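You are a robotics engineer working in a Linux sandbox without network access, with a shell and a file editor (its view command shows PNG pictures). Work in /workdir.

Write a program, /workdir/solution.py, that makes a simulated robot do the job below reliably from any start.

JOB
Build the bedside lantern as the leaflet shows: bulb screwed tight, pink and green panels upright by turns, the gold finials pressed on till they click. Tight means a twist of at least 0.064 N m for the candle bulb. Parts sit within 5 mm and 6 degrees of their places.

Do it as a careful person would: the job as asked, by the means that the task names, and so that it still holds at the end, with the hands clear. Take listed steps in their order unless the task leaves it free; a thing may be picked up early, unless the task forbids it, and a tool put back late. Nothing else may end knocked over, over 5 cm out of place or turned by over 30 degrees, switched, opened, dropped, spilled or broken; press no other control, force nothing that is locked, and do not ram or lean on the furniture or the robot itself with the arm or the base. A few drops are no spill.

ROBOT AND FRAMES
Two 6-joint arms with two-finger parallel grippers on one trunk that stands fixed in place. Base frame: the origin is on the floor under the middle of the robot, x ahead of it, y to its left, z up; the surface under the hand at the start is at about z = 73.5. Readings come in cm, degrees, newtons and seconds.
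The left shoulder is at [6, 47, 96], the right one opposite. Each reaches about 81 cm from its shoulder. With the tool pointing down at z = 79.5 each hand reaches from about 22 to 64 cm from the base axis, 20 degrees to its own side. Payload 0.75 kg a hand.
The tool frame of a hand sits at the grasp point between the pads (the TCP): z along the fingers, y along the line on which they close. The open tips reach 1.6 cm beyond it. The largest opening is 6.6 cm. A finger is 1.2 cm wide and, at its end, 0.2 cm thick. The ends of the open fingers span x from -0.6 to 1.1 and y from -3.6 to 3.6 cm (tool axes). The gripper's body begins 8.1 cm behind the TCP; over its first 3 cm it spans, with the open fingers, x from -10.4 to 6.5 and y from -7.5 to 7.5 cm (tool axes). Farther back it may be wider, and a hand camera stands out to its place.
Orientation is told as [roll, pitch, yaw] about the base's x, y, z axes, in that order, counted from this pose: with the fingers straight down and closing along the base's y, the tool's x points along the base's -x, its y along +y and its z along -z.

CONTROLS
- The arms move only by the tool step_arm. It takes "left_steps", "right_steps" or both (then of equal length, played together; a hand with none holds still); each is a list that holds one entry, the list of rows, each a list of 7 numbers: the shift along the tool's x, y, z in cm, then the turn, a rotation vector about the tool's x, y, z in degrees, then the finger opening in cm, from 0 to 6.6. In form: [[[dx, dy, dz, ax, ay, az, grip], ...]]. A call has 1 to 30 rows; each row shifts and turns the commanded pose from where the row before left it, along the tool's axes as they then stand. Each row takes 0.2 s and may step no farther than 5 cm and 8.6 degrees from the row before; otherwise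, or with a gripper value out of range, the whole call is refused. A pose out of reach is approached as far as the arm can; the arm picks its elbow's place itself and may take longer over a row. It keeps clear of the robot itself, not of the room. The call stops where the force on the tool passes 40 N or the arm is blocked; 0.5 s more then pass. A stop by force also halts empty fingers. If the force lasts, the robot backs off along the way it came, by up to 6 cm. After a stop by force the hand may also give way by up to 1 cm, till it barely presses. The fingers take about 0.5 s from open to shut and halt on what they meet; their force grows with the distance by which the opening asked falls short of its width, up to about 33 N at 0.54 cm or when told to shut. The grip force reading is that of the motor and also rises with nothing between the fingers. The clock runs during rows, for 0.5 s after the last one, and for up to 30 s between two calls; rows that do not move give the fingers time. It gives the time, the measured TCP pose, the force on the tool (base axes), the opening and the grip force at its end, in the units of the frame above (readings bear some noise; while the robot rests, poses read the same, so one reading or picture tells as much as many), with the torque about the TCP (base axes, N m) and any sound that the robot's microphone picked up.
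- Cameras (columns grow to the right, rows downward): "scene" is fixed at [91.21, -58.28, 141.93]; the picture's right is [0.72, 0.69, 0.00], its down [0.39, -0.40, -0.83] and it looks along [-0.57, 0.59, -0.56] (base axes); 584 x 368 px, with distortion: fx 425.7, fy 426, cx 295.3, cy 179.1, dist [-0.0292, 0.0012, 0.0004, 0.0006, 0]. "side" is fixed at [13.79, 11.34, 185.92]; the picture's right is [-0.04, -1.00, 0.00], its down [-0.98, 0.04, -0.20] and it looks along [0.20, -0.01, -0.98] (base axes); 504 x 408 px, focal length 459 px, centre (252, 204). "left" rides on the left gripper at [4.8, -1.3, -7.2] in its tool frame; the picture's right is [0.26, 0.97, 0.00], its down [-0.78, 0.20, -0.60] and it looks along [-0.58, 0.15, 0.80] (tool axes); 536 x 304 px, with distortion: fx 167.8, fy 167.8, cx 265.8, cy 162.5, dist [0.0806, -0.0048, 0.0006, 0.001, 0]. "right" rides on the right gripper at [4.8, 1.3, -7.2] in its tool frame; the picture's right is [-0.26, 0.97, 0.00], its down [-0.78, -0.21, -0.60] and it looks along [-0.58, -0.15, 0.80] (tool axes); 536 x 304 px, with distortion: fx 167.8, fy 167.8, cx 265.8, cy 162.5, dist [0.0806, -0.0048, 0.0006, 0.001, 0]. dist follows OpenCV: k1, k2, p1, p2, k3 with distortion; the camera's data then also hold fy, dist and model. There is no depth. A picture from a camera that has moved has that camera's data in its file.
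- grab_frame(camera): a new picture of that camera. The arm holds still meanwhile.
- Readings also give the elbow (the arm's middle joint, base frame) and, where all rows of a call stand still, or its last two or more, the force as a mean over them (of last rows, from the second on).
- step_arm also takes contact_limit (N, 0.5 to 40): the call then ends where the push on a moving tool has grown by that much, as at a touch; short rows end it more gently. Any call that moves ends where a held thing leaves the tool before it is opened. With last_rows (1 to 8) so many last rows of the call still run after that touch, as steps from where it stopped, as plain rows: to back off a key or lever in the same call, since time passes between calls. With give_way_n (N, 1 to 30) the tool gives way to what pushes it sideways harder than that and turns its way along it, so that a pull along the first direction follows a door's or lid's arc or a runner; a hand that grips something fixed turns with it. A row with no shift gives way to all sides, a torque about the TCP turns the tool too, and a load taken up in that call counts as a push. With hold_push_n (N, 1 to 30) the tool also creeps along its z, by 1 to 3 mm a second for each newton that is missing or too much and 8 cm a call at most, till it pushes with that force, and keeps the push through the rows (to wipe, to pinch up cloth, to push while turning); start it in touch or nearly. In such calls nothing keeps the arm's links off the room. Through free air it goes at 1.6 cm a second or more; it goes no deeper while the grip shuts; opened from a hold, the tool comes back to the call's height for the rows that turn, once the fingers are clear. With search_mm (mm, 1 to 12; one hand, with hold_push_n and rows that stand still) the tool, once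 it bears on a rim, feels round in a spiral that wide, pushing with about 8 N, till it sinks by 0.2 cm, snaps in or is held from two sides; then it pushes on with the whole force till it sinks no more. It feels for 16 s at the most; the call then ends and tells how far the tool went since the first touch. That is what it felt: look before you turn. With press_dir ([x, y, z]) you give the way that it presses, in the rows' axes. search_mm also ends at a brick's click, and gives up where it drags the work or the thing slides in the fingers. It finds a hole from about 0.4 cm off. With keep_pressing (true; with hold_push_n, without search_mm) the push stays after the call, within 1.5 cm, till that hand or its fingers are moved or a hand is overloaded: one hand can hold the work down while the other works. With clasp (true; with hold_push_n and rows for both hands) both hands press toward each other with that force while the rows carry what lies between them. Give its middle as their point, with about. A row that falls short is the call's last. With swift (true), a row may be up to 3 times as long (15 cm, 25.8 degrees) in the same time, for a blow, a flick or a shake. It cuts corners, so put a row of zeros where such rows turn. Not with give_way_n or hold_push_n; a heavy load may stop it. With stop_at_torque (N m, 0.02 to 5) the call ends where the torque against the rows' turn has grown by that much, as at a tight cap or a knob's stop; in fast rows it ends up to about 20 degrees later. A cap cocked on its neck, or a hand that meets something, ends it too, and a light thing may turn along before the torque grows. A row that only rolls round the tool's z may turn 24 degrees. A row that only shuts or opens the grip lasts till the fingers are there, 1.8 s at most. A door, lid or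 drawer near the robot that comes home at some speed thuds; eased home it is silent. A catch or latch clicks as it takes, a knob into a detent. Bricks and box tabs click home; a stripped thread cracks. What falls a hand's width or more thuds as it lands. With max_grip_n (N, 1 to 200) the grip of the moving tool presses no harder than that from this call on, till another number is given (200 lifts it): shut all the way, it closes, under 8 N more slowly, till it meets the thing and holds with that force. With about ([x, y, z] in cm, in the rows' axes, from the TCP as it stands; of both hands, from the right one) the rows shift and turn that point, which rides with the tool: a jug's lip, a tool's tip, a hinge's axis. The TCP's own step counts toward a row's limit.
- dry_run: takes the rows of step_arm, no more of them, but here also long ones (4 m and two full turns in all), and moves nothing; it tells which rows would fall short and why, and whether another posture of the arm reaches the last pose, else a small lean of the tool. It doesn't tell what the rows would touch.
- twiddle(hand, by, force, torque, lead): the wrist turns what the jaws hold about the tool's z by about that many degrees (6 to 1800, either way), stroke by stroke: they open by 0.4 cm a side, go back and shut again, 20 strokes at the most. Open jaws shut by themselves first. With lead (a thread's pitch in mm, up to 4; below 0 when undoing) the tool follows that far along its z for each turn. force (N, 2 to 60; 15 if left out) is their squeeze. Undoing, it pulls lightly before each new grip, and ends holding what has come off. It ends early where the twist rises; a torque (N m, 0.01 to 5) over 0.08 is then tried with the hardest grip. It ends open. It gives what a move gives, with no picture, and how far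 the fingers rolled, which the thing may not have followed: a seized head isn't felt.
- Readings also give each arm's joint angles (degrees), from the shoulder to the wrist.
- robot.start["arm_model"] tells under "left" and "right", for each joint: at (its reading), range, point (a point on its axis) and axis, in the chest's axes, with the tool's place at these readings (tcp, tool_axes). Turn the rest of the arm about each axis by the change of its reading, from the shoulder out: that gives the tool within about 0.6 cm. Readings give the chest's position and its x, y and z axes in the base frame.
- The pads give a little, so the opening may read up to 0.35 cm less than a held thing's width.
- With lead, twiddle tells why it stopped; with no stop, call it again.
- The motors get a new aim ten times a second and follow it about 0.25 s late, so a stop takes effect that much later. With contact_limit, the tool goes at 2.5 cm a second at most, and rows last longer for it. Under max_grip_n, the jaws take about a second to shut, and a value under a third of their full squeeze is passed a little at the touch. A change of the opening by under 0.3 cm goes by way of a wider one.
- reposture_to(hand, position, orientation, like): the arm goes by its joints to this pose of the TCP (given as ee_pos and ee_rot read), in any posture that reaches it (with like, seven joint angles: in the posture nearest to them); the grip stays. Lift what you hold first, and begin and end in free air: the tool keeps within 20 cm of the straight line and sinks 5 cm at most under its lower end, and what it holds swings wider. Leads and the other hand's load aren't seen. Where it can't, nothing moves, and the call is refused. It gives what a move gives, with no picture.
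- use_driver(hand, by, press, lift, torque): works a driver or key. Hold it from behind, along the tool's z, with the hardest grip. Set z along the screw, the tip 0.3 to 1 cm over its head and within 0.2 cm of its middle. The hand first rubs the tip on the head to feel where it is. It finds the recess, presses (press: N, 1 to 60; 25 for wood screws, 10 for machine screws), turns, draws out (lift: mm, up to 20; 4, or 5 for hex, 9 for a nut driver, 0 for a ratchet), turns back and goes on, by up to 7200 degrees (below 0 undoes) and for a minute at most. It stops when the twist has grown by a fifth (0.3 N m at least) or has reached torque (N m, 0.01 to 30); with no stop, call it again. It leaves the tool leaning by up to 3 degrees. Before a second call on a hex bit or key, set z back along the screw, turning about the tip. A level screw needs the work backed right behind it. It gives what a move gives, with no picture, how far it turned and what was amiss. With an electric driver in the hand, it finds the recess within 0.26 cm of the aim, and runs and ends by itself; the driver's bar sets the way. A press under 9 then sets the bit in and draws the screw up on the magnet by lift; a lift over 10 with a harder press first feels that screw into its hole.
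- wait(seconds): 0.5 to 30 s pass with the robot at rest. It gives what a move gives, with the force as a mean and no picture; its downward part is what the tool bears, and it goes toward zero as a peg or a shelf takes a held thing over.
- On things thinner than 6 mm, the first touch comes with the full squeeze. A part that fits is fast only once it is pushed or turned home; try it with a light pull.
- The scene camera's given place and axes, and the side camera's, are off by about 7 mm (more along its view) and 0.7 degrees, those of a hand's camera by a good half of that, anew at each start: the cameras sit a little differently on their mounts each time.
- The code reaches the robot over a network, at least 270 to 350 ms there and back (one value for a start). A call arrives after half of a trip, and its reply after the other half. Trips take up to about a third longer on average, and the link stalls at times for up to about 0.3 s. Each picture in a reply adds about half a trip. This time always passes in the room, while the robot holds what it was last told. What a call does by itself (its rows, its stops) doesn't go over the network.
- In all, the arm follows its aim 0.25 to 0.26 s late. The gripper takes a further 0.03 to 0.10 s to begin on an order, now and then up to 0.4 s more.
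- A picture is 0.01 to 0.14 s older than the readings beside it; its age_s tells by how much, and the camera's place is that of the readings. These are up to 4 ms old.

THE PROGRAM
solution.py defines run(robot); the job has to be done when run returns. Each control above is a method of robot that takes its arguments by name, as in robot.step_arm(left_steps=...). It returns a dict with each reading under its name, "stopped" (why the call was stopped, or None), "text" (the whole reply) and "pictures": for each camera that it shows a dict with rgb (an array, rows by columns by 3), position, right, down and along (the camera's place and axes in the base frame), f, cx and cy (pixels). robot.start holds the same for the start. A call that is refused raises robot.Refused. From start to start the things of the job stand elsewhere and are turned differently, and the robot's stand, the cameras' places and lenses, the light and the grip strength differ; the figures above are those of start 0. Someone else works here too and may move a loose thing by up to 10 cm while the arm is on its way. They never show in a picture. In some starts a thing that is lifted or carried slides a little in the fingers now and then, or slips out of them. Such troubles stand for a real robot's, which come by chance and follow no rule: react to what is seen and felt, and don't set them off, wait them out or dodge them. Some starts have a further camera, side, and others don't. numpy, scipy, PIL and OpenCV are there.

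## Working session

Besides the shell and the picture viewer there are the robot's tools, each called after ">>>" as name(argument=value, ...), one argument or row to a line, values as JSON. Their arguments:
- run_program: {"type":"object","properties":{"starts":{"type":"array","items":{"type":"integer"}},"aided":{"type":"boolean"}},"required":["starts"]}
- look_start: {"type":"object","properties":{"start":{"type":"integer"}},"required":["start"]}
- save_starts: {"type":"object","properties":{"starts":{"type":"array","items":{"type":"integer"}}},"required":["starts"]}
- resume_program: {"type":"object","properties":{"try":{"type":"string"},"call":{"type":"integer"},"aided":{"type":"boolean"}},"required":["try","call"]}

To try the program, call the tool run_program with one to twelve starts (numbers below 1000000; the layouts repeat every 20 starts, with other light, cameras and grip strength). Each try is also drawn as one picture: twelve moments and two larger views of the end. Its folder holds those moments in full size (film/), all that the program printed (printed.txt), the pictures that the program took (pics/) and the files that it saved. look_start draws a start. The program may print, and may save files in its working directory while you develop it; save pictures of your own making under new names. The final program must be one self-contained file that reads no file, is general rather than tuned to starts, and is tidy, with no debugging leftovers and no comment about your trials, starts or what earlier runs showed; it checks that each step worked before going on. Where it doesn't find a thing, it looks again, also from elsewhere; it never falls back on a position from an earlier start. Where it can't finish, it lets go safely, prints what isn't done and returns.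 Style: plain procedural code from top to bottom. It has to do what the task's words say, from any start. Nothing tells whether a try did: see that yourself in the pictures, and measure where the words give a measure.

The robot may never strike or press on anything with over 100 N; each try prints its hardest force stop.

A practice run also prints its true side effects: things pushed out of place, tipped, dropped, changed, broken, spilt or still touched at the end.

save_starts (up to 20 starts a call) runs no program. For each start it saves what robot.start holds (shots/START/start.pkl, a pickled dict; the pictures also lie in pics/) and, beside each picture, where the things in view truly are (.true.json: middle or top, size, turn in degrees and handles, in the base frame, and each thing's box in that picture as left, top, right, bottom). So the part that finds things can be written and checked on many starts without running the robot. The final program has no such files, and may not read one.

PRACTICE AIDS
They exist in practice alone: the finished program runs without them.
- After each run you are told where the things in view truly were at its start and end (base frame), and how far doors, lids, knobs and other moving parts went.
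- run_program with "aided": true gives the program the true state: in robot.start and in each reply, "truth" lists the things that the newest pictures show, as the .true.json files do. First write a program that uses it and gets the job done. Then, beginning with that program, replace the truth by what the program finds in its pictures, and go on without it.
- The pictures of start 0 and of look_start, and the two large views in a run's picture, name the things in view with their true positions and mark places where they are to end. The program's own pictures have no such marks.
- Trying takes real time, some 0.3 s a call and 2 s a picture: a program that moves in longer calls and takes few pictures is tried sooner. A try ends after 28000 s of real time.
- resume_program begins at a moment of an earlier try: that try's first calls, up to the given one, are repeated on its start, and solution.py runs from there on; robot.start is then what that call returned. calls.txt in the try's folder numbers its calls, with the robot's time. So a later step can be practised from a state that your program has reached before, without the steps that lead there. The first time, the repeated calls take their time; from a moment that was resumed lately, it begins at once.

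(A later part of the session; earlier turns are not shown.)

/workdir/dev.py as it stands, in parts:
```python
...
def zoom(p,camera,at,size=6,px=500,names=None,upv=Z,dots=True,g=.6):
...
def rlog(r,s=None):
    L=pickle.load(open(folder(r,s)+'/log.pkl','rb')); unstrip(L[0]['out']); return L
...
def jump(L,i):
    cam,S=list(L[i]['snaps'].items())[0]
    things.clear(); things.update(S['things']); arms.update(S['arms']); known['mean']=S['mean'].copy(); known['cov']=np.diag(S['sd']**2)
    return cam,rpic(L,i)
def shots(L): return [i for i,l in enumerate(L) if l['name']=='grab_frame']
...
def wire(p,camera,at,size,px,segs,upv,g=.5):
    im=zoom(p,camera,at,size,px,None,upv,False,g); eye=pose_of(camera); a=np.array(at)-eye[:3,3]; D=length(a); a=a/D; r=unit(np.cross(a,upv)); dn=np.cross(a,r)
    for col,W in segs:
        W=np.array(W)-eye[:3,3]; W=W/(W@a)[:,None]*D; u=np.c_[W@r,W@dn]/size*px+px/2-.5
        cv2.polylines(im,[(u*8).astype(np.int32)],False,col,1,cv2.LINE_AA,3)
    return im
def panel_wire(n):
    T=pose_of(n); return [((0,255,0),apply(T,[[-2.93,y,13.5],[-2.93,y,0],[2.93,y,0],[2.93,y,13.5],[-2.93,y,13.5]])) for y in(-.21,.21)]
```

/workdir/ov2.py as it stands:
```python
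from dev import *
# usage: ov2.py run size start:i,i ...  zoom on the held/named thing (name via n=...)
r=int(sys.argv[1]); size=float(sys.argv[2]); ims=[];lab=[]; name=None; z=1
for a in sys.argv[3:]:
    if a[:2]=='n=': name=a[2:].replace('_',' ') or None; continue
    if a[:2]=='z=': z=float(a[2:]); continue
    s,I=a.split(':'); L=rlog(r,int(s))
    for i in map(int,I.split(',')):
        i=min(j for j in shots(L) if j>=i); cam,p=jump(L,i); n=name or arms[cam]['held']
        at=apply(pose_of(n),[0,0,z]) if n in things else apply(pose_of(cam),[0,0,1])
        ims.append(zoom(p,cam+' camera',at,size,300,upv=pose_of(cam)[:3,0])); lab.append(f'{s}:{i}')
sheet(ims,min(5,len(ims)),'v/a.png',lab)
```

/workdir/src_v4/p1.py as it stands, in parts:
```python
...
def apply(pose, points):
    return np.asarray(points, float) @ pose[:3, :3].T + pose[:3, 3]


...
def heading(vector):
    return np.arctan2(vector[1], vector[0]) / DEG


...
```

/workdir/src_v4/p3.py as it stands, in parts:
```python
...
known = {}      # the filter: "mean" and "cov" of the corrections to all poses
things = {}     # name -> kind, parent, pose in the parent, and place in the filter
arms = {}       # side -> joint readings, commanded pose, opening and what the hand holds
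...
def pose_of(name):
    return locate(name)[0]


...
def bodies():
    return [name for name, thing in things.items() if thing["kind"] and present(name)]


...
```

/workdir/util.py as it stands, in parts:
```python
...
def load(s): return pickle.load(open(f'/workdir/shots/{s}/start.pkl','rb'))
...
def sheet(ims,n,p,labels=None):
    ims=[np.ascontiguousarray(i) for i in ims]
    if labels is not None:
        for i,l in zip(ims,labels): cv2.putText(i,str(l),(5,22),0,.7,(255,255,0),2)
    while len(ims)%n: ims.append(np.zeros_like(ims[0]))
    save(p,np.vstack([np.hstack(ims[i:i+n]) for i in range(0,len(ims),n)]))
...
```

```bash
cd /workdir && sed -n 40,80p dev.py; cat util.py | head -60; cat > cpk.py <<'P'
from dev import *
import zlib
def resume(r,s,c):
    cp=pickle.load(open(glob.glob('runs/%03d_start%d*'%(r,s))[0]+'/cp.pkl','rb'))
    c=max(k for k in cp if k<=c)
    kn,th,ar=pickle.loads(zlib.decompress(cp[c])); things.clear(); things.update(th); arms.update(ar); known.update(kn); return c
def show(kind=''):
    for n in bodies():
        if n.startswith(kind) and 'finger' not in n: P=pose_of(n); print(n,things[n]['parent'],P[:3,3],'z',P[:3,2],'head %.0f'%heading(P[:3,0]))
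if __name__=='__main__':
    print(resume(*map(int,sys.argv[1:4]))); show(sys.argv[4] if len(sys.argv)>4 else '')
P
python cpk.py 13 50 627 finial; python cpk.py 13 50 40 finial;  python cpk.py 13 50 40 mat
```

```text
        for w in W:
            u=np.array([w@r,w@dn])/size*px+px/2-.5
            if abs(u).max()<3000: cv2.circle(im,(int(u[0]*8),int(u[1]*8)),10,(0,255,0),-1,cv2.LINE_AA,3)
    return im
def unstrip(o):
    if 'pictures' in o:
        for p in o['pictures'].values():
            if p['rgb'].ndim<3: p['rgb']=cv2.imdecode(p['rgb'],cv2.IMREAD_COLOR)
    return o
def folder(r,s=None): return sorted(glob.glob(f'/workdir/runs/{r:03d}_start{s}' if s is not None else f'/workdir/runs/{r:03d}_*'))[0]
def rlog(r,s=None):
    L=pickle.load(open(folder(r,s)+'/log.pkl','rb')); unstrip(L[0]['out']); return L
def rpic(L,i): c,p=list(unstrip(L[i]['out'])['pictures'].items())[0]; return prepare(p,c)
def jump(L,i):
    cam,S=list(L[i]['snaps'].items())[0]
    things.clear(); things.update(S['things']); arms.update(S['arms']); known['mean']=S['mean'].copy(); known['cov']=np.diag(S['sd']**2)
    return cam,rpic(L,i)
def shots(L): return [i for i,l in enumerate(L) if l['name']=='grab_frame']
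def scat(x,y,c=None,title='',size=(300,260)):
    im=np.full((size[1],size[0],3),255,np.uint8); x=np.array(x,float);y=np.array(y,float); c=np.zeros(len(x),int) if c is None else np.unique(c,return_inverse=True)[1]
    cols=[(0,0,255),(255,0,0),(0,160,0),(200,150,0),(180,0,180),(0,180,180),(0,0,0),(120,120,120)]
    x0,x1,y0,y1=x.min(),x.max()+1e-9,y.min(),y.max()+1e-9; f=lambda a,b:(int(10+(a-x0)/(x1-x0)*(size[0]-20)),int(size[1]-18-(b-y0)/(y1-y0)*(size[1]-40)))
    cv2.line(im,f(x0,0),f(x1,0),(200,200,200))
    for a,b,k in zip(x,y,c): cv2.circle(im,f(a,b),1,cols[k%8],-1)
    cv2.putText(im,'%s y %.2f..%.2f'%(title,y0,y1),(2,13),0,.45,(0,0,0)); cv2.putText(im,'x %.2f..%.2f'%(x0,x1),(2,size[1]-3),0,.45,(0,0,0)); im[:,-1]=0; im[-1]=0
    return im
def note(*a): print(*[("%.2f"%x) if isinstance(x,(float,np.floating)) else x for x in a])
def checkpoint(): pass
def wire(p,camera,at,size,px,segs,upv,g=.5):
    im=zoom(p,camera,at,size,px,None,upv,False,g); eye=pose_of(camera); a=np.array(at)-eye[:3,3]; D=length(a); a=a/D; r=unit(np.cross(a,upv)); dn=np.cross(a,r)
    for col,W in segs:
        W=np.array(W)-eye[:3,3]; W=W/(W@a)[:,None]*D; u=np.c_[W@r,W@dn]/size*px+px/2-.5
        cv2.polylines(im,[(u*8).astype(np.int32)],False,col,1,cv2.LINE_AA,3)
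    return im
def panel_wire(n):
    T=pose_of(n); return [((0,255,0),apply(T,[[-2.93,y,13.5],[-2.93,y,0],[2.93,y,0],[2.93,y,13.5],[-2.93,y,13.5]])) for y in(-.21,.21)]
import pickle, json, numpy as np, cv2, glob, os
def load(s): return pickle.load(open(f'/workdir/shots/{s}/start.pkl','rb'))
def truth(s):
    out={}
    for f in glob.glob(f'/workdir/shots/{s}/pics/*.true.json'):
        for t in json.load(open(f))['things']:
            out[(t['name'],tuple(t['centre']))]=t
    return list(out.values())
def up(im,k): return cv2.resize(im,None,fx=k,fy=k,interpolation=cv2.INTER_CUBIC)
def save(p,im): cv2.imwrite(p,np.ascontiguousarray(im[...,::-1]))
def proj(cam,P):
    P=np.asarray(P,float); d=P-cam['position']
    x=d@cam['right']; y=d@cam['down']; z=d@cam['along']
    x=x/z;y=y/z
    if cam.get('dist') is not None:
        k1,k2,p1,p2,k3=cam['dist']; r2=x*x+y*y; f=1+k1*r2+k2*r2*r2+k3*r2**3
        x,y=x*f+2*p1*x*y+p2*(r2+2*x*x), y*f+p1*(r2+2*y*y)+2*p2*x*y
    return np.stack([cam['f']*x+cam['cx'],cam.get('fy',cam['f'])*y+cam['cy']],-1)
def ortho(cam,z,x0=15,x1=70,y0=-55,y1=55,k=8):
    xs=np.arange(x1,x0,-1/k); ys=np.arange(y1,y0,-1/k)
    X,Y=np.meshgrid(xs,ys,indexing='ij'); uv=proj(cam,np.stack([X,Y,np.full_like(X,z)],-1)).astype(np.float32)
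    return cv2.remap(cam['rgb'],uv[...,0],uv[...,1],cv2.INTER_CUBIC)
def log(r): return pickle.load(open(glob.glob(f'/workdir/runs/{r}*/log.pkl')[0],'rb'))
def pic(L,i):
    return list(L[i][2]['pictures'].values())[0]
def sheet(ims,n,p,labels=None):
    ims=[np.ascontiguousarray(i) for i in ims]
    if labels is not None:
        for i,l in zip(ims,labels): cv2.putText(i,str(l),(5,22),0,.7,(255,255,0),2)
    while len(ims)%n: ims.append(np.zeros_like(ims[0]))
    save(p,np.vstack([np.hstack(ims[i:i+n]) for i in range(0,len(ims),n)]))
def virt(cam,uv,f=600,size=(500,500),upv=(0,0,1)):
    d=(uv[0]-cam['cx'])/cam['f'],(uv[1]-cam['cy'])/cam['f']
    a=cam['along']+d[0]*cam['right']+d[1]*cam['down']; a=a/np.linalg.norm(a)
    r=np.cross(a,upv); r/=np.linalg.norm(r); dn=np.cross(a,r)
    U,V=np.meshgrid(np.arange(size[0])-size[0]/2,np.arange(size[1])-size[1]/2)
    P=cam['position']+a+U[...,None]/f*r+V[...,None]/f*dn
    m=proj(cam,P).astype(np.float32)
    return cv2.remap(cam['rgb'],m[...,0],m[...,1],cv2.INTER_CUBIC),dict(position=cam['position'],right=r,down=dn,along=a,f=f,cx=size[0]/2,cy=size[1]/2)
def gam(im,g=.65): return (255*(im/255.)**g).astype(np.uint8)
627
finial 1 crown [36.38 19.38 91.37] z [-0.    0.02  1.  ] head 170
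finial 2 crown [43.29 15.34 91.34] z [ 0. -0.  1.] head -70
finial 3 crown [29.39 15.34 91.38] z [-0.  0.  1.] head 170
finial 4 None [ 30.04 -38.44  73.54] z [0. 0. 1.] head 1
finial 5 None [ 35.31 -39.21  73.51] z [0. 0. 1.] head 2
finial 6 None [ 32.27 -34.39  74.49] z [ 0.32 -0.95  0.  ] head -71
31
finial 1 None [ 38.75 -27.11  74.4 ] z [0. 0. 1.] head -0
finial 2 None [ 45.83 -25.54  74.4 ] z [0. 0. 1.] head -0
finial 3 None [ 29.35 -25.51  74.4 ] z [0. 0. 1.] head -0
finial 4 None [ 30.06 -38.46  73.82] z [0. 0. 1.] head -0
finial 5 None [ 35.31 -39.21  73.82] z [0. 0. 1.] head 0
finial 6 None [ 32.21 -34.38  74.86] z [ 0.41 -0.91  0.  ] head -66
31
mat None [42.32  9.9  74.4 ] z [0. 0. 1.] head -0
```

```bash
cd /workdir && for s in 40 41 47 48 52 58; do echo == $s; python cpk.py 13 $s 60 finial; done; python cpk.py 13 47 2000 finial;  grep -v "find\|paper\|CHECK" runs/013_start47/notes.txt | awk -F'[][ ]' '$2>690' | cut -c1-150 | sed 's/array//g; s/np.float64//g' | head -120
```

```text
== 40
31
finial 1 None [ 37.81 -26.18  74.4 ] z [0. 0. 1.] head -0
finial 2 None [ 48.87 -28.94  74.4 ] z [0. 0. 1.] head 0
finial 3 None [ 38.13 -34.3   74.34] z [0. 0. 1.] head -0
finial 4 None [ 32.32 -26.31  74.4 ] z [0. 0. 1.] head -0
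finial 5 None [ 27.49 -41.54  74.2 ] z [0. 0. 1.] head 0
finial 6 None [ 42.33 -36.07  74.08] z [0. 0. 1.] head -0
== 41
58
finial 1 None [ 36.06 -35.79  74.4 ] z [0. 0. 1.] head -2
finial 2 None [ 45.51 -38.1   74.38] z [0. 0. 1.] head 1
finial 3 None [ 36.11 -30.76  74.4 ] z [0. 0. 1.] head -1
finial 4 None [ 32.5  -31.42  74.4 ] z [0. 0. 1.] head 0
finial 5 None [ 43.87 -33.16  74.4 ] z [0. 0. 1.] head 1
finial 6 None [ 35.38 -47.73  73.69] z [0. 0. 1.] head 1
== 47
60
finial 1 None [ 34.87 -36.35  74.4 ] z [0. 0. 1.] head -0
finial 2 None [ 46.85 -34.03  74.4 ] z [0. 0. 1.] head -0
finial 3 None [ 30.77 -39.73  74.4 ] z [0. 0. 1.] head 0
finial 4 None [ 29.34 -36.27  74.4 ] z [0. 0. 1.] head 0
finial 5 None [ 43.36 -45.61  74.15] z [0. 0. 1.] head -0
finial 6 None [ 38.05 -46.52  73.89] z [0. 0. 1.] head 1
== 48
45
finial 1 None [ 53.47 -52.28  73.78] z [0. 0. 1.] head 0
finial 2 None [ 36.23 -39.76  74.4 ] z [0. 0. 1.] head 0
finial 3 None [ 51.83 -40.65  74.4 ] z [0. 0. 1.] head 0
finial 4 None [ 36.23 -44.78  74.4 ] z [0. 0. 1.] head 0
finial 5 None [ 45.48 -42.18  74.4 ] z [0. 0. 1.] head 0
finial 6 None [ 45.82 -54.62  73.78] z [0. 0. 1.] head 0
== 52
30
finial 1 None [ 43.21 -37.77  74.38] z [0. 0. 1.] head -0
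finial 2 None [ 32.86 -30.58  74.4 ] z [0. 0. 1.] head 0
finial 3 None [ 30.21 -26.44  74.4 ] z [0. 0. 1.] head -0
finial 4 None [ 35.67 -44.98  73.89] z [0. 0. 1.] head 0
finial 5 None [ 47.26 -30.86  74.4 ] z [0. 0. 1.] head -0
finial 6 None [ 25.72 -44.84  74.  ] z [0. 0. 1.] head 0
== 58
30
finial 1 None [ 40.19 -35.44  74.4 ] z [0. 0. 1.] head -0
finial 2 None [ 34.71 -35.43  74.4 ] z [0. 0. 1.] head -0
finial 3 None [ 46.08 -41.12  74.4 ] z [0. 0. 1.] head 0
finial 4 None [ 42.91 -51.06  73.8 ] z [0. 0. 1.] head -1
finial 5 None [ 29.19 -35.43  74.4 ] z [0. 0. 1.] head 0
finial 6 None [ 23.23 -41.86  73.98] z [0. 0. 1.] head -0
910
finial 1 crown [44.14 -2.42 91.3 ] z [-0.    0.03  1.  ] head -23
finial 2 crown [40.59  4.75 91.25] z [-0.01  0.01  1.  ] head 156
finial 3 crown [32.59  5.2  91.34] z [-0.01  0.03  1.  ] head -63
finial 4 crown [39.79 -9.12 91.35] z [0.   0.04 1.  ] head 16
finial 6 None [ 38.02 -46.71  73.48] z [0. 0. 1.] head 2
finial 5 None [ 51.29 -51.93  74.94] z [0.76 0.65 0.  ] head 41
[692 1157s] inspect finial 3 23/0.99
[692 1157s] at finial 3 [ 0.08 -0.13 -0.1 ]
[693 1159s] opening 1.71
[695 1161s] inspect finial 3 19/0.78
[695 1161s] again finial 3 0.61 0.60 [-0.04  0.02  0.03 -0.02  0.47  0.02]
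[695 1161s] held [-0.02  0.03  0.02 -0.01  0.01  0.  ]
[698 1169s] inspect finial 3 26/0.78 crown 238/0.84
[698 1169s] again finial 3 0.62 0.61 [ 0.    0.01 -0.   -0.01  0.84  0.05]
[700 1171s] inspect finial 3 25/0.78 crown 237/0.85
[700 1171s] again finial 3 0.64 0.64 [-0.    0.01  0.01  0.02  1.15 -0.  ]
[702 1174s] inspect finial 3 24/0.53 crown 226/0.83
[702 1174s] again finial 3 0.47 0.50 [ 0.08  0.01 -0.11  0.02  0.37  0.01]
[702 1174s] hover [0.08 0.04 1.85] 0.25 [-0.01  0.04  0.01  0.06  0.21 -0.01]
[703 1177s] lower 0.80 [-0.09 -0.06  0.71] [-1.6 -2.6 -0.2]
[704 1179s] step_arm ['heard: snap']
[704 1179s] lower 0.20 [-0.17  0.04  0.11] [3.1 5.5 6. ]
[706 1180s] inspect finial 3 26/0.77 crown 198/0.83
[708 1183s] inspect finial 3 24/0.90 crown 233/0.84
[708 1183s] placed finial 3 [-0.01 -0.04  0.1 ] 0.63
[708 1183s] plan 0.80 right finial 4  0.00
[710 1188s] inspect finial 4 14/1.00
[712 1192s] inspect finial 4 23/1.00
[714 1194s] inspect finial 4 28/1.00
[714 1194s] at finial 4 [ 0.05 -0.02  0.08]
[715 1196s] opening 1.69
[717 1198s] inspect finial 4 24/0.84
[717 1198s] held [ 0.02  0.04  0.01 -0.03  0.06  0.  ]
[720 1205s] inspect finial 4 23/0.64 crown 200/0.76
[720 1205s] again finial 4 0.54 0.58 [ 0.05 -0.   -0.11 -0.01 -0.03  0.01]
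[722 1207s] inspect finial 4 23/0.69 crown 204/0.75
[722 1207s] again finial 4 0.57 0.56 [ 0.07 -0.   -0.13 -0.   -0.34  0.02]
[724 1210s] inspect finial 4 24/0.62 crown 214/0.64
[724 1210s] again finial 4 0.53 0.51 [ 0.04  0.01 -0.07 -0.02  1.7  -0.  ]
[724 1210s] hover [ 0.02 -0.04  1.82] 0.29 [ 0.02  0.04 -0.01 -0.02  0.17  0.01]
[725 1213s] lower 0.80 [-0.06  0.04  0.56] [3.  3.2 2.5]
[726 1214s] lower 0.20 [-0.04 -0.    0.15] [-0.6  1.   3.8]
[727 1216s] step_arm ['heard: snap']
[727 1216s] lower -0.20 [0.12 0.09 0.05] [ 2.8  3.9 10. ]
[729 1217s] inspect finial 4 26/0.80 crown 178/0.71
[731 1220s] inspect finial 4 22/0.93 crown 210/0.74
[731 1220s] placed finial 4 [ 0.   -0.    0.19] 1.29
[731 1220s] plan 10.37 right finial 5  0.00
[733 1228s] inspect finial 5 14/0.60
[735 1231s] inspect finial 5 18/0.46
[735 1231s] again finial 5 0.43 0.42 [-0.31  0.1  -0.01  0.    0.   -0.22]
[737 1234s] inspect finial 5 20/0.29
[737 1234s] again finial 5 0.23 0.41 [-0.31  0.08  0.01  0.    0.   -0.78]
[737 1234s] TROUBLE the finial 5 isn't where it was
[746 1248s] missing []
[746 1248s] plan 9.59 right finial 5  0.00
[748 1255s] inspect finial 5 13/0.75
[750 1258s] inspect finial 5 14/0.55
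[752 1261s] inspect finial 5 18/0.33
[752 1261s] again finial 5 0.29 0.35 [-0.41  0.09  0.01  0.    0.    0.47]
[752 1261s] at finial 5 [ 0.07  0.02 -0.11]
[753 1263s] opening 2.31
[754 1265s] TROUBLE the fingers missed the finial 5
[763 1278s] missing []
[763 1278s] plan 9.87 right finial 5  0.00
[765 1285s] inspect finial 5 13/0.75
[767 1288s] inspect finial 5 14/0.17
[767 1288s] again finial 5 0.21 0.41 [-0.34 -0.01  0.    0.    0.   -0.01]
[769 1291s] inspect finial 5 18/0.30
[769 1291s] again finial 5 0.24 0.40 [-0.54  0.06  0.    0.    0.    0.16]
[769 1291s] at finial 5 [-0.12  0.01 -0.13]
[770 1293s] opening 2.37
[771 1295s] TROUBLE the fingers missed the finial 5
[780 1308s] missing []
[780 1308s] plan 10.10 right finial 5  0.00
[782 1314s] inspect finial 5 13/0.54
[782 1314s] again finial 5 0.37 0.56 [ 0.01 -0.24  0.    0.    0.   -0.01]
[784 1318s] inspect finial 5 16/0.19
[784 1318s] again finial 5 0.15 0.50 [-0.35  0.22  0.    0.    0.   -0.37]
[786 1320s] inspect finial 5 19/0.50
[786 1320s] again finial 5 0.29 0.39 [-0.11  0.02  0.    0.    0.   -2.19]
[786 1320s] at finial 5 [ 0.01 -0.14 -0.16]
[787 1322s] opening 2.37
[788 1324s] TROUBLE the fingers missed the finial 5
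[797 1338s] gone finial 5 47.10 0.32
[797 1338s] missing []
[797 1338s] plan 4.51 right finial 5  0.00
[799 1345s] inspect finial 5 15/0.79
[801 1349s] inspect finial 5 19/0.22
[801 1349s] again finial 5 0.18 0.42 [-0.33  0.62 -0.01  0.    0.   -0.31]
[803 1351s] inspect finial 5 22/0.18
[803 1351s] again finial 5 0.14 0.59 [-0.57  0.16  0.06  0.    0.   -0.37]
[803 1351s] at finial 5 [-0.63 -0.14  0.11]
[805 1353s] inspect finial 5 22/0.57
[805 1353s] at finial 5 [ 0.06 -0.07 -0.05]
[806 1355s] opening 0.00
[807 1356s] TROUBLE the fingers missed the finial 5
[816 1370s] gone finial 5 47.94 0.05
[816 1370s] missing []
[816 1370s] plan 0.71 right finial 5  0.00
[818 1374s] inspect finial 5 14/0.63
[820 1378s] inspect finial 5 23/0.57
[822 1381s] inspect finial 5 28/0.38
[822 1381s] again finial 5 0.32 0.42 [-0.44  0.02  0.04  0.    0.    0.03]
[822 1381s] at finial 5 [ 0.1  -0.09 -0.04]
[823 1382s] opening 0.02
[824 1384s] TROUBLE the fingers missed the finial 5
[833 1397s] gone finial 5 45.36 0.05
[833 1397s] missing ['finial 5']
[860 1442s] missing ['finial 5']
[888 1498s] missing []
[888 1498s] plan 0.71 right finial 5  0.00
[891 1516s] inspect finial 5 13/0.40
[891 1516s] again finial 5 0.30 0.55 [ 0.07 -0.26  0.    0.    0.   -0.16]
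[893 1520s] inspect finial 5 23/0.43
[893 1520s] again finial 5 0.38 0.41 [-0.05  0.03  0.03  0.    0.   -0.71]
[895 1522s] inspect finial 5 28/0.42
[895 1522s] again finial 5 0.35 0.56 [-0.04  0.48  0.05  0.    0.   -0.1 ]
[895 1522s] at finial 5 [ 0.02 -0.48  0.01]
[897 1524s] inspect finial 5 28/0.52
[897 1524s] again finial 5 0.41 0.50 [-0.05  0.07 -0.03  0.    0.    1.75]
[897 1524s] at finial 5 [ 0.3  -0.02  0.2 ]
[899 1526s] inspect finial 5 28/0.56
[899 1526s] at finial 5 [-0.12  0.03 -0.02]
[900 1528s] opening 0.01
[901 1530s] TROUBLE the fingers missed the finial 5
```

```bash
cd /workdir && python ov2.py 13 9 n=finial_5 z=1 47:733,735,737,748,750,752,765,767,769,799,803,805,818,822,899
```

```text
(no output)
```

View /workdir/v/a.png

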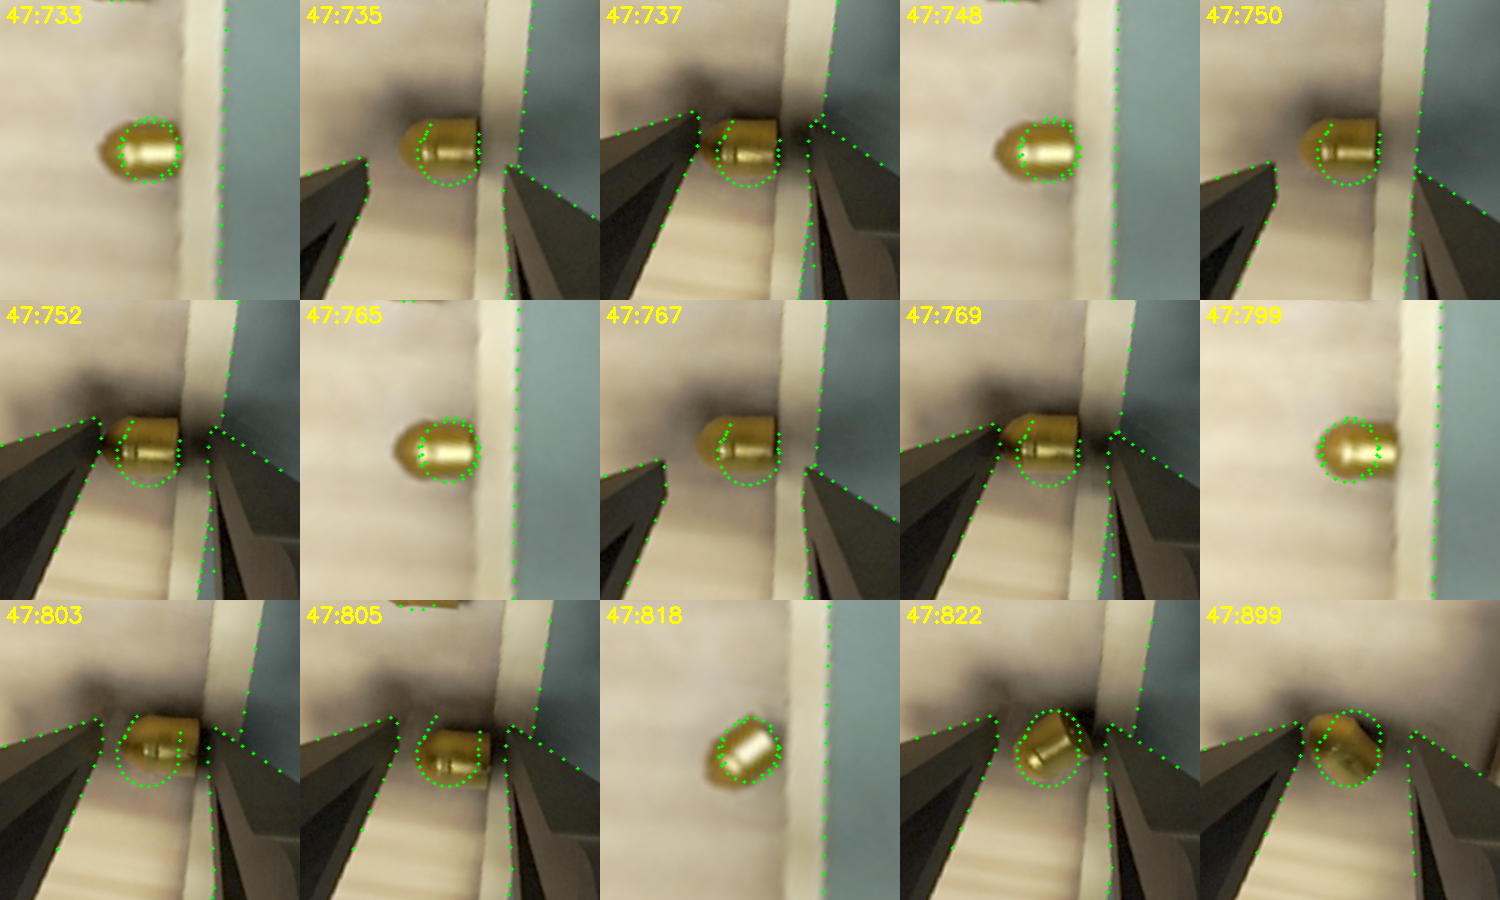

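```bash
cd /workdir && cat > nt.sh <<'P'
#!/bin/bash
# nt.sh RUN START from to [exclude-regex]
grep -v "find\|paper\|CHECK${5:+\\|$5}" runs/$(printf %03d $1)_start$2/notes.txt | awk -F'[][ ]' -v a=$3 -v b=$4 '$2>=a && $2<=b' | sed 's/array//g; s/np.float64//g; s/  */ /g; s/\[ /[/g' | cut -c1-140
P
chmod +x nt.sh; for s in 40 41 48 52 58 47 50; do echo == $s; ./nt.sh 13 $s 0 2000 | grep "plan\|placed\|TROUBLE\|heard\|hover" | awk '/hover/{h++; next} /placed/{printf "%s->%d(%s)  ", p, h, $1; h=0; next} /plan/{p=$5" "$6$7" "$8" "$9; next} {printf "\n   %s [%s h=%d]\n", $0, p, h; h=0}' | head -12; echo; done
```

```text
== 40
left bulb28.00  ->1([64)  left post1 10.00 ->1([152)  left post2 0.00 ->1([180)  left post3 0.00 ->1([208)  left post4 0.00 ->1([236)  left post5 0.00 ->1([264)  left post6 0.00 ->1([292)  left pink3 0.00 ->1([330)  left pink1 0.00 ->9([389)  
   [457 726s] TROUBLE the pink 2 doesn't go into its place [left pink2 0.00  h=13]
left pink2 0.00 ->1([480)  
   [555 872s] TROUBLE the pink 2 doesn't go into its place [left pink2 0.00  h=15]

   [608 957s] TROUBLE the pink 2 doesn't go into its place [left pink2 0.00  h=13]

   [688 1093s] TROUBLE the pink 2 doesn't go into its place [left pink2 0.00  h=13]

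   [768 1234s] TROUBLE the pink 2 doesn't go into its place [left pink2 0.00  h=13]

   [848 1372s] TROUBLE the pink 2 doesn't go into its place [left pink2 0.00  h=13]

== 41
left bulb28.00  ->1([87)  left post1 20.00 ->1([179)  left post2 10.00 ->1([207)  left post3 10.00 ->1([235)  left post4 0.00 ->1([263)  left post5 0.00 ->1([293)  left post6 0.00 ->1([321)  left pink2 20.00 ->2([363)  left pink1 0.00 ->1([391)  left pink3 0.00 ->1([419)  left green1 20.00 ->2([461)  left green2 0.00 ->1([489)  
   [566 889s] TROUBLE the green 3 doesn't go into its place [left green3 0.00  h=16]

   [587 927s] TROUBLE the green 3 isn't where it was [left green3 0.00  h=1]
left green3 0.00 ->1([625)  right crown28.00  ->1([664)  
   [695 1114s] step_arm ['heard: snap'] [right finial2 48.00  h=1]
right finial2 48.00 ->0([699)  
   [718 1154s] step_arm ['heard: snap'] [right finial1 40.00  h=1]
right finial1 40.00 ->0([722)  
   [742 1197s] step_arm ['heard: snap'] [right finial3 40.00  h=1]
right finial3 40.00 ->0([746)  
   [764 1232s] step_arm ['heard: snap'] [right finial5 15.00  h=1]

== 48
right bulb15.00  ->1([74)  right post1 30.00 ->1([164)  right post6 40.00 ->1([195)  left post2 30.00 ->1([225)  left post3 30.00 ->1([253)  left post4 10.00 ->1([281)  left post5 10.00 ->1([309)  left pink2 relay 20.00->9([379)  right pink2 10.00 ->1([409)  left pink3 20.00 ->5([453)  
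   [545 871s] TROUBLE the pink 1 doesn't go into its place [left pink1 20.00  h=21]
left pink1 20.00 ->5([607)  left pink1 20.00 ->16([692)  
   [701 1116s] TROUBLE a pink doesn't sit as it should [left pink1 20.00  h=0]

   [715 1148s] TROUBLE the pink 1 isn't where it was [right pink1 relay 10.00 h=0]

   [779 1267s] TROUBLE no pink could be put in its place [right pink1 relay 10.00 h=0]

   [843 1408s] TROUBLE no pink could be put in its place [right pink1 relay 10.00 h=0]

   [907 1545s] TROUBLE no pink could be put in its place [right pink1 relay 10.00 h=0]

== 52
left bulb28.00  ->1([61)  
   [105 231s] TROUBLE the fingers missed the bulb [left bulb28.00   h=0]
left post1 20.00 ->1([170)  left post2 10.00 ->1([198)  left post3 0.00 ->1([226)  left post4 0.00 ->1([254)  left post5 0.00 ->1([282)  left post6 0.00 ->1([310)  
   [424 686s] TROUBLE the pink 2 doesn't go into its place [left pink2 20.00  h=25]

== 58
right bulb28.00  ->1([62)  left post6 30.00 ->1([154)  left post1 20.00 ->1([182)  left post2 20.00 ->1([210)  left post3 0.00 ->1([238)  left post4 0.00 ->1([266)  left post5 0.00 ->1([295)  left pink3 relay 0.00->14([381)  right pink3 0.00 ->2([414)  left pink1 10.00 ->1([444)  
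   [544 852s] TROUBLE the pink 2 doesn't go into its place [left pink2 0.00  h=23]

   [565 891s] TROUBLE the pink 2 isn't where it was [left pink2 0.00  h=1]

   [630 1016s] TROUBLE no pink could be put in its place [left pink2 0.00  h=0]

   [694 1176s] TROUBLE no pink could be put in its place [left pink2 0.00  h=0]

   [758 1337s] TROUBLE no pink could be put in its place [left pink2 0.00  h=0]

   [822 1493s] TROUBLE no pink could be put in its place [left pink2 0.00  h=0]

== 47
right bulb15.00  ->1([60)  right post1 30.00 ->1([152)  left post2 20.00 ->1([182)  left post3 20.00 ->1([210)  left post4 10.00 ->1([238)  left post5 0.00 ->1([266)  left post6 0.00 ->1([294)  left pink2 relay 0.00->10([363)  right pink2 10.00 ->1([395)  left pink3 10.00 ->5([439)  left pink1 0.00 ->1([467)  left green1 relay 0.00->1([506)  right green1 0.00 ->1([536)  left green2 10.00 ->1([566)  left green3 0.00 ->1([594)  right crown0.00  ->1([632)  
   [660 1104s] step_arm ['heard: snap'] [right finial2 28.00  h=1]
right finial2 28.00 ->0([664)  
   [682 1141s] step_arm ['heard: snap'] [right finial1 15.00  h=1]
right finial1 15.00 ->0([686)  
   [704 1179s] step_arm ['heard: snap'] [right finial3 15.00  h=1]
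right finial3 15.00 ->0([708)  
   [727 1216s] step_arm ['heard: snap'] [right finial4 0.00  h=1]
right finial4 0.00 ->0([731)  
   [737 1234s] TROUBLE the finial 5 isn't where it was [right finial5 0.00  h=0]

   [754 1265s] TROUBLE the fingers missed the finial 5 [right finial5 0.00  h=0]

== 50
left bulb15.00  ->1([60)  left post1 0.00 ->1([148)  left post2 0.00 ->1([176)  left post3 0.00 ->1([204)  left post4 0.00 ->1([232)  left post5 0.00 ->1([260)  left post6 0.00 ->1([288)  left pink1 0.00 ->1([326)  left pink2 0.00 ->1([354)  left pink3 0.00 ->1([382)  left green1 0.00 ->1([420)  left green2 0.00 ->1([448)  left green3 0.00 ->9([508)  left crown28.00  ->1([546)  
   [575 928s] step_arm ['heard: snap'] [right finial1 48.00  h=1]
right finial1 48.00 ->0([579)  
   [598 967s] step_arm ['heard: snap'] [right finial2 48.00  h=1]
right finial2 48.00 ->0([602)  
   [623 1011s] step_arm ['heard: snap'] [right finial3 40.00  h=1]
right finial3 40.00 ->0([627)  
   [627 1015s] TROUBLE there is no way to bring the finial 4 to its place [None NoneNone   h=0]

   [636 1037s] TROUBLE there is no way to bring the finial 4 to its place [None NoneNone   h=0]

   [644 1053s] TROUBLE there is no way to bring the finial 4 to its place [None NoneNone   h=0]
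```

```bash
cd /workdir && ./nt.sh 13 40 389 440; echo; ./nt.sh 13 52 318 365
```

```text
[389 632s] inspect pink 1 29/0.83 pink 1 30/0.84 base 55/0.94 base 34/0.65
[389 632s] placed pink 1 [-0.02 0.07 -0.04] 0.33
[389 632s] plan 0.82 left pink 2 0.00
[391 637s] inspect pink 2 31/0.96
[393 639s] inspect pink 2 55/0.88
[395 642s] inspect pink 2 63/0.75
[395 642s] at pink 2 [-0.05 -0.02 0.01]
[396 644s] opening 0.36
[398 646s] inspect pink 2 56/0.66
[398 646s] again pink 2 0.62 0.79 [0.06 -0. -0. 0.69 1.34 -0.89]
[398 646s] held [0.16 -0.02 0.02 1.05 1.78 -1.05]
[402 653s] inspect pink 2 78/0.98 pink 2 34/0.71 base 55/0.92 base 21/0.80
[405 658s] inspect pink 2 41/0.97 pink 2 40/0.68 base 51/0.92 base 43/0.92
[408 661s] inspect pink 2 25/0.81 pink 2 40/0.60 base 55/0.91 base 54/0.79
[408 661s] again pink 2 0.62 0.64 [0.01 -0.01 -0.09 -0.08 -0.69 -0.01]
[408 661s] hover [-0.01 0.09 2. ] 0.16 [0.19 -0.07 -0.16 0.43 1. -0.82]
[409 664s] lower 1.00 [0.1 -0.63 1.92] [1.3 0.3 17.6]
[412 666s] inspect pink 2 25/0.92 pink 2 41/0.77 base 54/0.93 base 55/0.76
[412 666s] hover [-0.12 0.08 2.04] 0.99 [0.19 -0.07 -0.22 0.45 0.16 -0.86]
[413 670s] lower 1.00 [-0.02 -0.54 2. ] [-5. 7.3 12.6]
[416 671s] inspect pink 2 26/0.87 pink 2 41/0.60 base 55/0.91 base 56/0.76
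[416 671s] again pink 2 0.66 0.70 [0.03 -0.01 -0.12 0.03 -0.25 0.04]
[416 671s] hover [0.04 0.05 2.09] 0.04 [0.2 -0.08 -0.25 0.51 0.37 -0.87]
[417 675s] lower 1.00 [-0.04 -0.65 2.05] [0.4 1.3 19.2]
[420 676s] inspect pink 2 25/0.90 pink 2 41/0.66 base 55/0.88 base 44/0.64
[420 676s] again pink 2 0.75 0.74 [-0.02 0.01 0.07 -0.34 -0.36 -0.18]
[420 676s] hover [0.2 0.2 2.06] 0.89 [0.2 -0.08 -0.26 0.36 1.34 -0.85]
[421 680s] lower 1.00 [-0.65 -0.16 1.86] [0.2 -4.7 14.5]
[424 681s] inspect pink 2 26/0.80 pink 2 41/0.68 base 55/0.95 base 52/0.71
[424 681s] again pink 2 0.70 0.72 [-0.04 0. -0.06 -0.24 1.03 0.15]
[424 681s] hover [0.19 0.18 2.08] 1.71 [0.21 -0.08 -0.3 0.26 3.32 -0.87]
[425 685s] lower 1.00 [-0.28 -0.24 1.92] [2.4 -6.9 7.4]
[428 686s] inspect pink 2 23/0.83 pink 2 44/0.51 base 55/0.89 base 53/0.72
[428 686s] again pink 2 0.57 0.61 [-0.07 -0.02 -0.06 0.16 1.76 0.57]
[428 686s] hover [0.22 0.07 2.01] 1.59 [0.22 -0.08 -0.33 0.32 5.15 -0.78]
[429 690s] lower 1.00 [-0.26 -0.28 1.91] [3.1 -6.8 7.4]
[432 692s] inspect pink 2 29/0.92 pink 2 43/0.52 base 55/0.90 base 45/0.68
[432 692s] again pink 2 0.66 0.76 [-0.04 0.02 0.04 -0.46 -0.07 -0.23]
[432 692s] hover [0.28 -0.01 2.08] 1.14 [0.21 -0.08 -0.34 0.18 6.48 -0.82]
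[433 695s] lower 1.00 [-0.68 -0.25 1.74] [1.7 -4.7 13.8]
[436 697s] inspect pink 2 25/0.92 pink 2 45/0.57 base 55/0.93 base 45/0.74
[436 697s] again pink 2 0.70 0.67 [-0.11 -0.01 -0.14 0.1 3.07 0.59]
[436 697s] hover [0.26 0.04 2. ] 1.65 [0.21 -0.08 -0.36 0.18 8.38 -0.77]
[437 700s] lower 1.00 [-0.16 -0.32 1.75] [3.8 -5.8 7.1]
[440 702s] inspect pink 2 26/0.95 pink 2 46/0.60 base 54/0.95 base 44/0.70
[440 702s] again pink 2 0.67 0.63 [-0.03 -0.01 -0.07 -0.05 0.27 0.17]
[440 702s] hover [-0.11 0.09 2.12] 0.73 [0.2 -0.08 -0.39 0.18 9.32 -0.74]

[319 547s] missing []
[319 547s] sits [('post 1', ([-0. , -0.01, -0.07]), (0.18939343811369416)), ('post 2', ([0.03, 0.02, -0.06]), (0.107784146639489)), ('post 3
[319 547s] plan 1.90 left pink 2 20.00
[321 553s] inspect pink 2 27/0.93
[323 556s] inspect pink 2 36/0.67
[325 558s] inspect pink 2 45/0.48
[325 558s] again pink 2 0.43 0.45 [0. 0.01 0.01 0. 0. -0.21]
[325 558s] at pink 2 [-0.08 0.01 -0.08]
[326 560s] opening 0.35
[328 562s] inspect pink 2 34/0.73
[328 562s] again pink 2 0.64 0.62 [0.05 -0. -0. 0.2 -0.57 0.38]
[328 562s] held [0.08 -0.03 0.02 0.55 -0.01 0.37]
[333 573s] inspect pink 2 54/0.86 pink 2 31/0.55 base 58/0.92 base 38/1.00
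[333 573s] again pink 2 0.72 0.71 [0. 0. -0.03 -0.09 0.22 0.23]
[336 578s] inspect pink 2 24/0.75 pink 2 23/0.89 base 57/0.94 base 64/0.85
[339 582s] inspect pink 2 27/0.92 pink 2 27/0.50 base 55/0.97 base 61/0.93
[339 582s] again pink 2 0.67 0.87 [0.04 -0.01 -0.02 0.4 0.3 1.04]
[339 582s] hover [0.1 0.2 2.17] 1.03 [0.13 -0.01 0.05 0.84 0.66 1.32]
[340 585s] lower 1.00 [0.21 0.09 1.87] [7.4 -14. 5.8]
[343 587s] inspect pink 2 28/0.87 pink 2 31/0.47 base 56/0.94 base 63/0.94
[343 587s] again pink 2 0.59 0.78 [0. -0.02 0.02 0.79 2.93 0.46]
[343 587s] hover [0.64 0.17 2.93] 2.69 [0.13 -0.03 0.08 1.75 3.14 1.8 ]
[346 590s] inspect pink 2 36/0.82 pink 2 32/0.32 base 55/0.93 base 63/0.96
[346 590s] again pink 2 0.53 0.73 [0.15 -0.02 0.06 0.59 1.4 0.23]
[346 590s] hover [0.89 0.14 2.12] 2.14 [0.26 -0.03 0.19 2.52 4.84 1.68]
[349 593s] inspect pink 2 28/0.76 pink 2 35/0.25 base 55/0.93 base 62/0.98
[349 593s] again pink 2 0.52 0.56 [-0.09 -0.01 0.03 0.69 4.06 0.01]
[349 593s] hover [0.32 -0.05 2.13] 0.66 [0.22 -0.03 0.19 2.64 5.28 1.49]
[350 597s] lower 1.00 [0.51 -0.18 1.46] [4.8 -5.2 11.4]
[353 599s] inspect pink 2 27/0.83 pink 2 38/0.28 base 55/0.96 base 57/0.96
[353 599s] again pink 2 0.50 0.72 [-0.02 0.02 -0.21 -0.83 -0.5 -1.63]
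[353 599s] hover [-0.01 -0.42 2.47] 1.68 [0.12 -0.01 -0.04 1.8 5.82 -0.35]
[356 602s] inspect pink 2 27/0.83 pink 2 37/0.31 base 55/0.93 base 56/0.98
[356 602s] again pink 2 0.53 0.68 [0.01 -0. -0.12 -0.89 -1.78 -0.67]
[356 602s] hover [-0.62 -0.51 2.08] 2.57 [0.12 -0.01 -0.14 0.76 3.96 -0.99]
[359 605s] inspect pink 2 27/0.85 pink 2 34/0.48 base 56/0.96 base 63/0.94
[359 605s] again pink 2 0.66 0.70 [0.01 -0.01 0. -0.57 -0.76 0.16]
[359 605s] hover [-0.66 -0.44 2.45] 1.13 [0.12 -0.01 -0.08 0.46 3.43 -0.81]
[360 609s] lower 1.00 [0.02 -0.58 1.73] [4.5 -8.4 12.9]
[363 610s] inspect pink 2 35/0.80 pink 2 32/0.48 base 56/0.98 base 64/1.00
[363 610s] again pink 2 0.65 0.69 [0.03 -0.01 -0.03 -0.38 -1.45 -0.17]
[363 610s] hover [-0.8 -0.42 2.32] 1.94 [0.11 -0.01 -0.03 0.26 1.86 -0.8 ]
```

```bash
cd /workdir && cat > pw.py <<'P'
from dev import *
# pw.py run size px n=name z=h start:i,i ... : wire of panel + posts, both cameras (i and i-1)
r=int(sys.argv[1]); size=float(sys.argv[2]); px=int(sys.argv[3]); ims=[];lab=[]; name=None; z=1; mode='wire'
for a in sys.argv[4:]:
    if a[:2]=='n=': name=a[2:].replace('_',' ') or None; continue
    if a[:2]=='z=': z=float(a[2:]); continue
    if a in('wire','dots','raw'): mode=a; continue
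    s,I=a.split(':'); L=rlog(r,int(s))
    for i in map(int,I.split(',')):
        i=min(j for j in shots(L) if j>=i); cam,p=jump(L,i); n=name or arms['left']['held'] or arms['right']['held']
        at=apply(pose_of(n),[0,0,z]); upv=Z if arms[cam]['held']!=n else pose_of(cam)[:3,0]
        ims.append(wire(p,cam+' camera',at,size,px,panel_wire(n),upv) if mode=='wire' else zoom(p,cam+' camera',at,size,px,upv=upv,dots=mode=='dots',g=.5)); lab.append(f'{s}:{i}')
sheet(ims,min(1600//px,len(ims)),'v/a.png',lab)
P
python pw.py 13 22 520 z=5 dots 40:407,408,412 52:338,339,343
```

```text
(no output)
```

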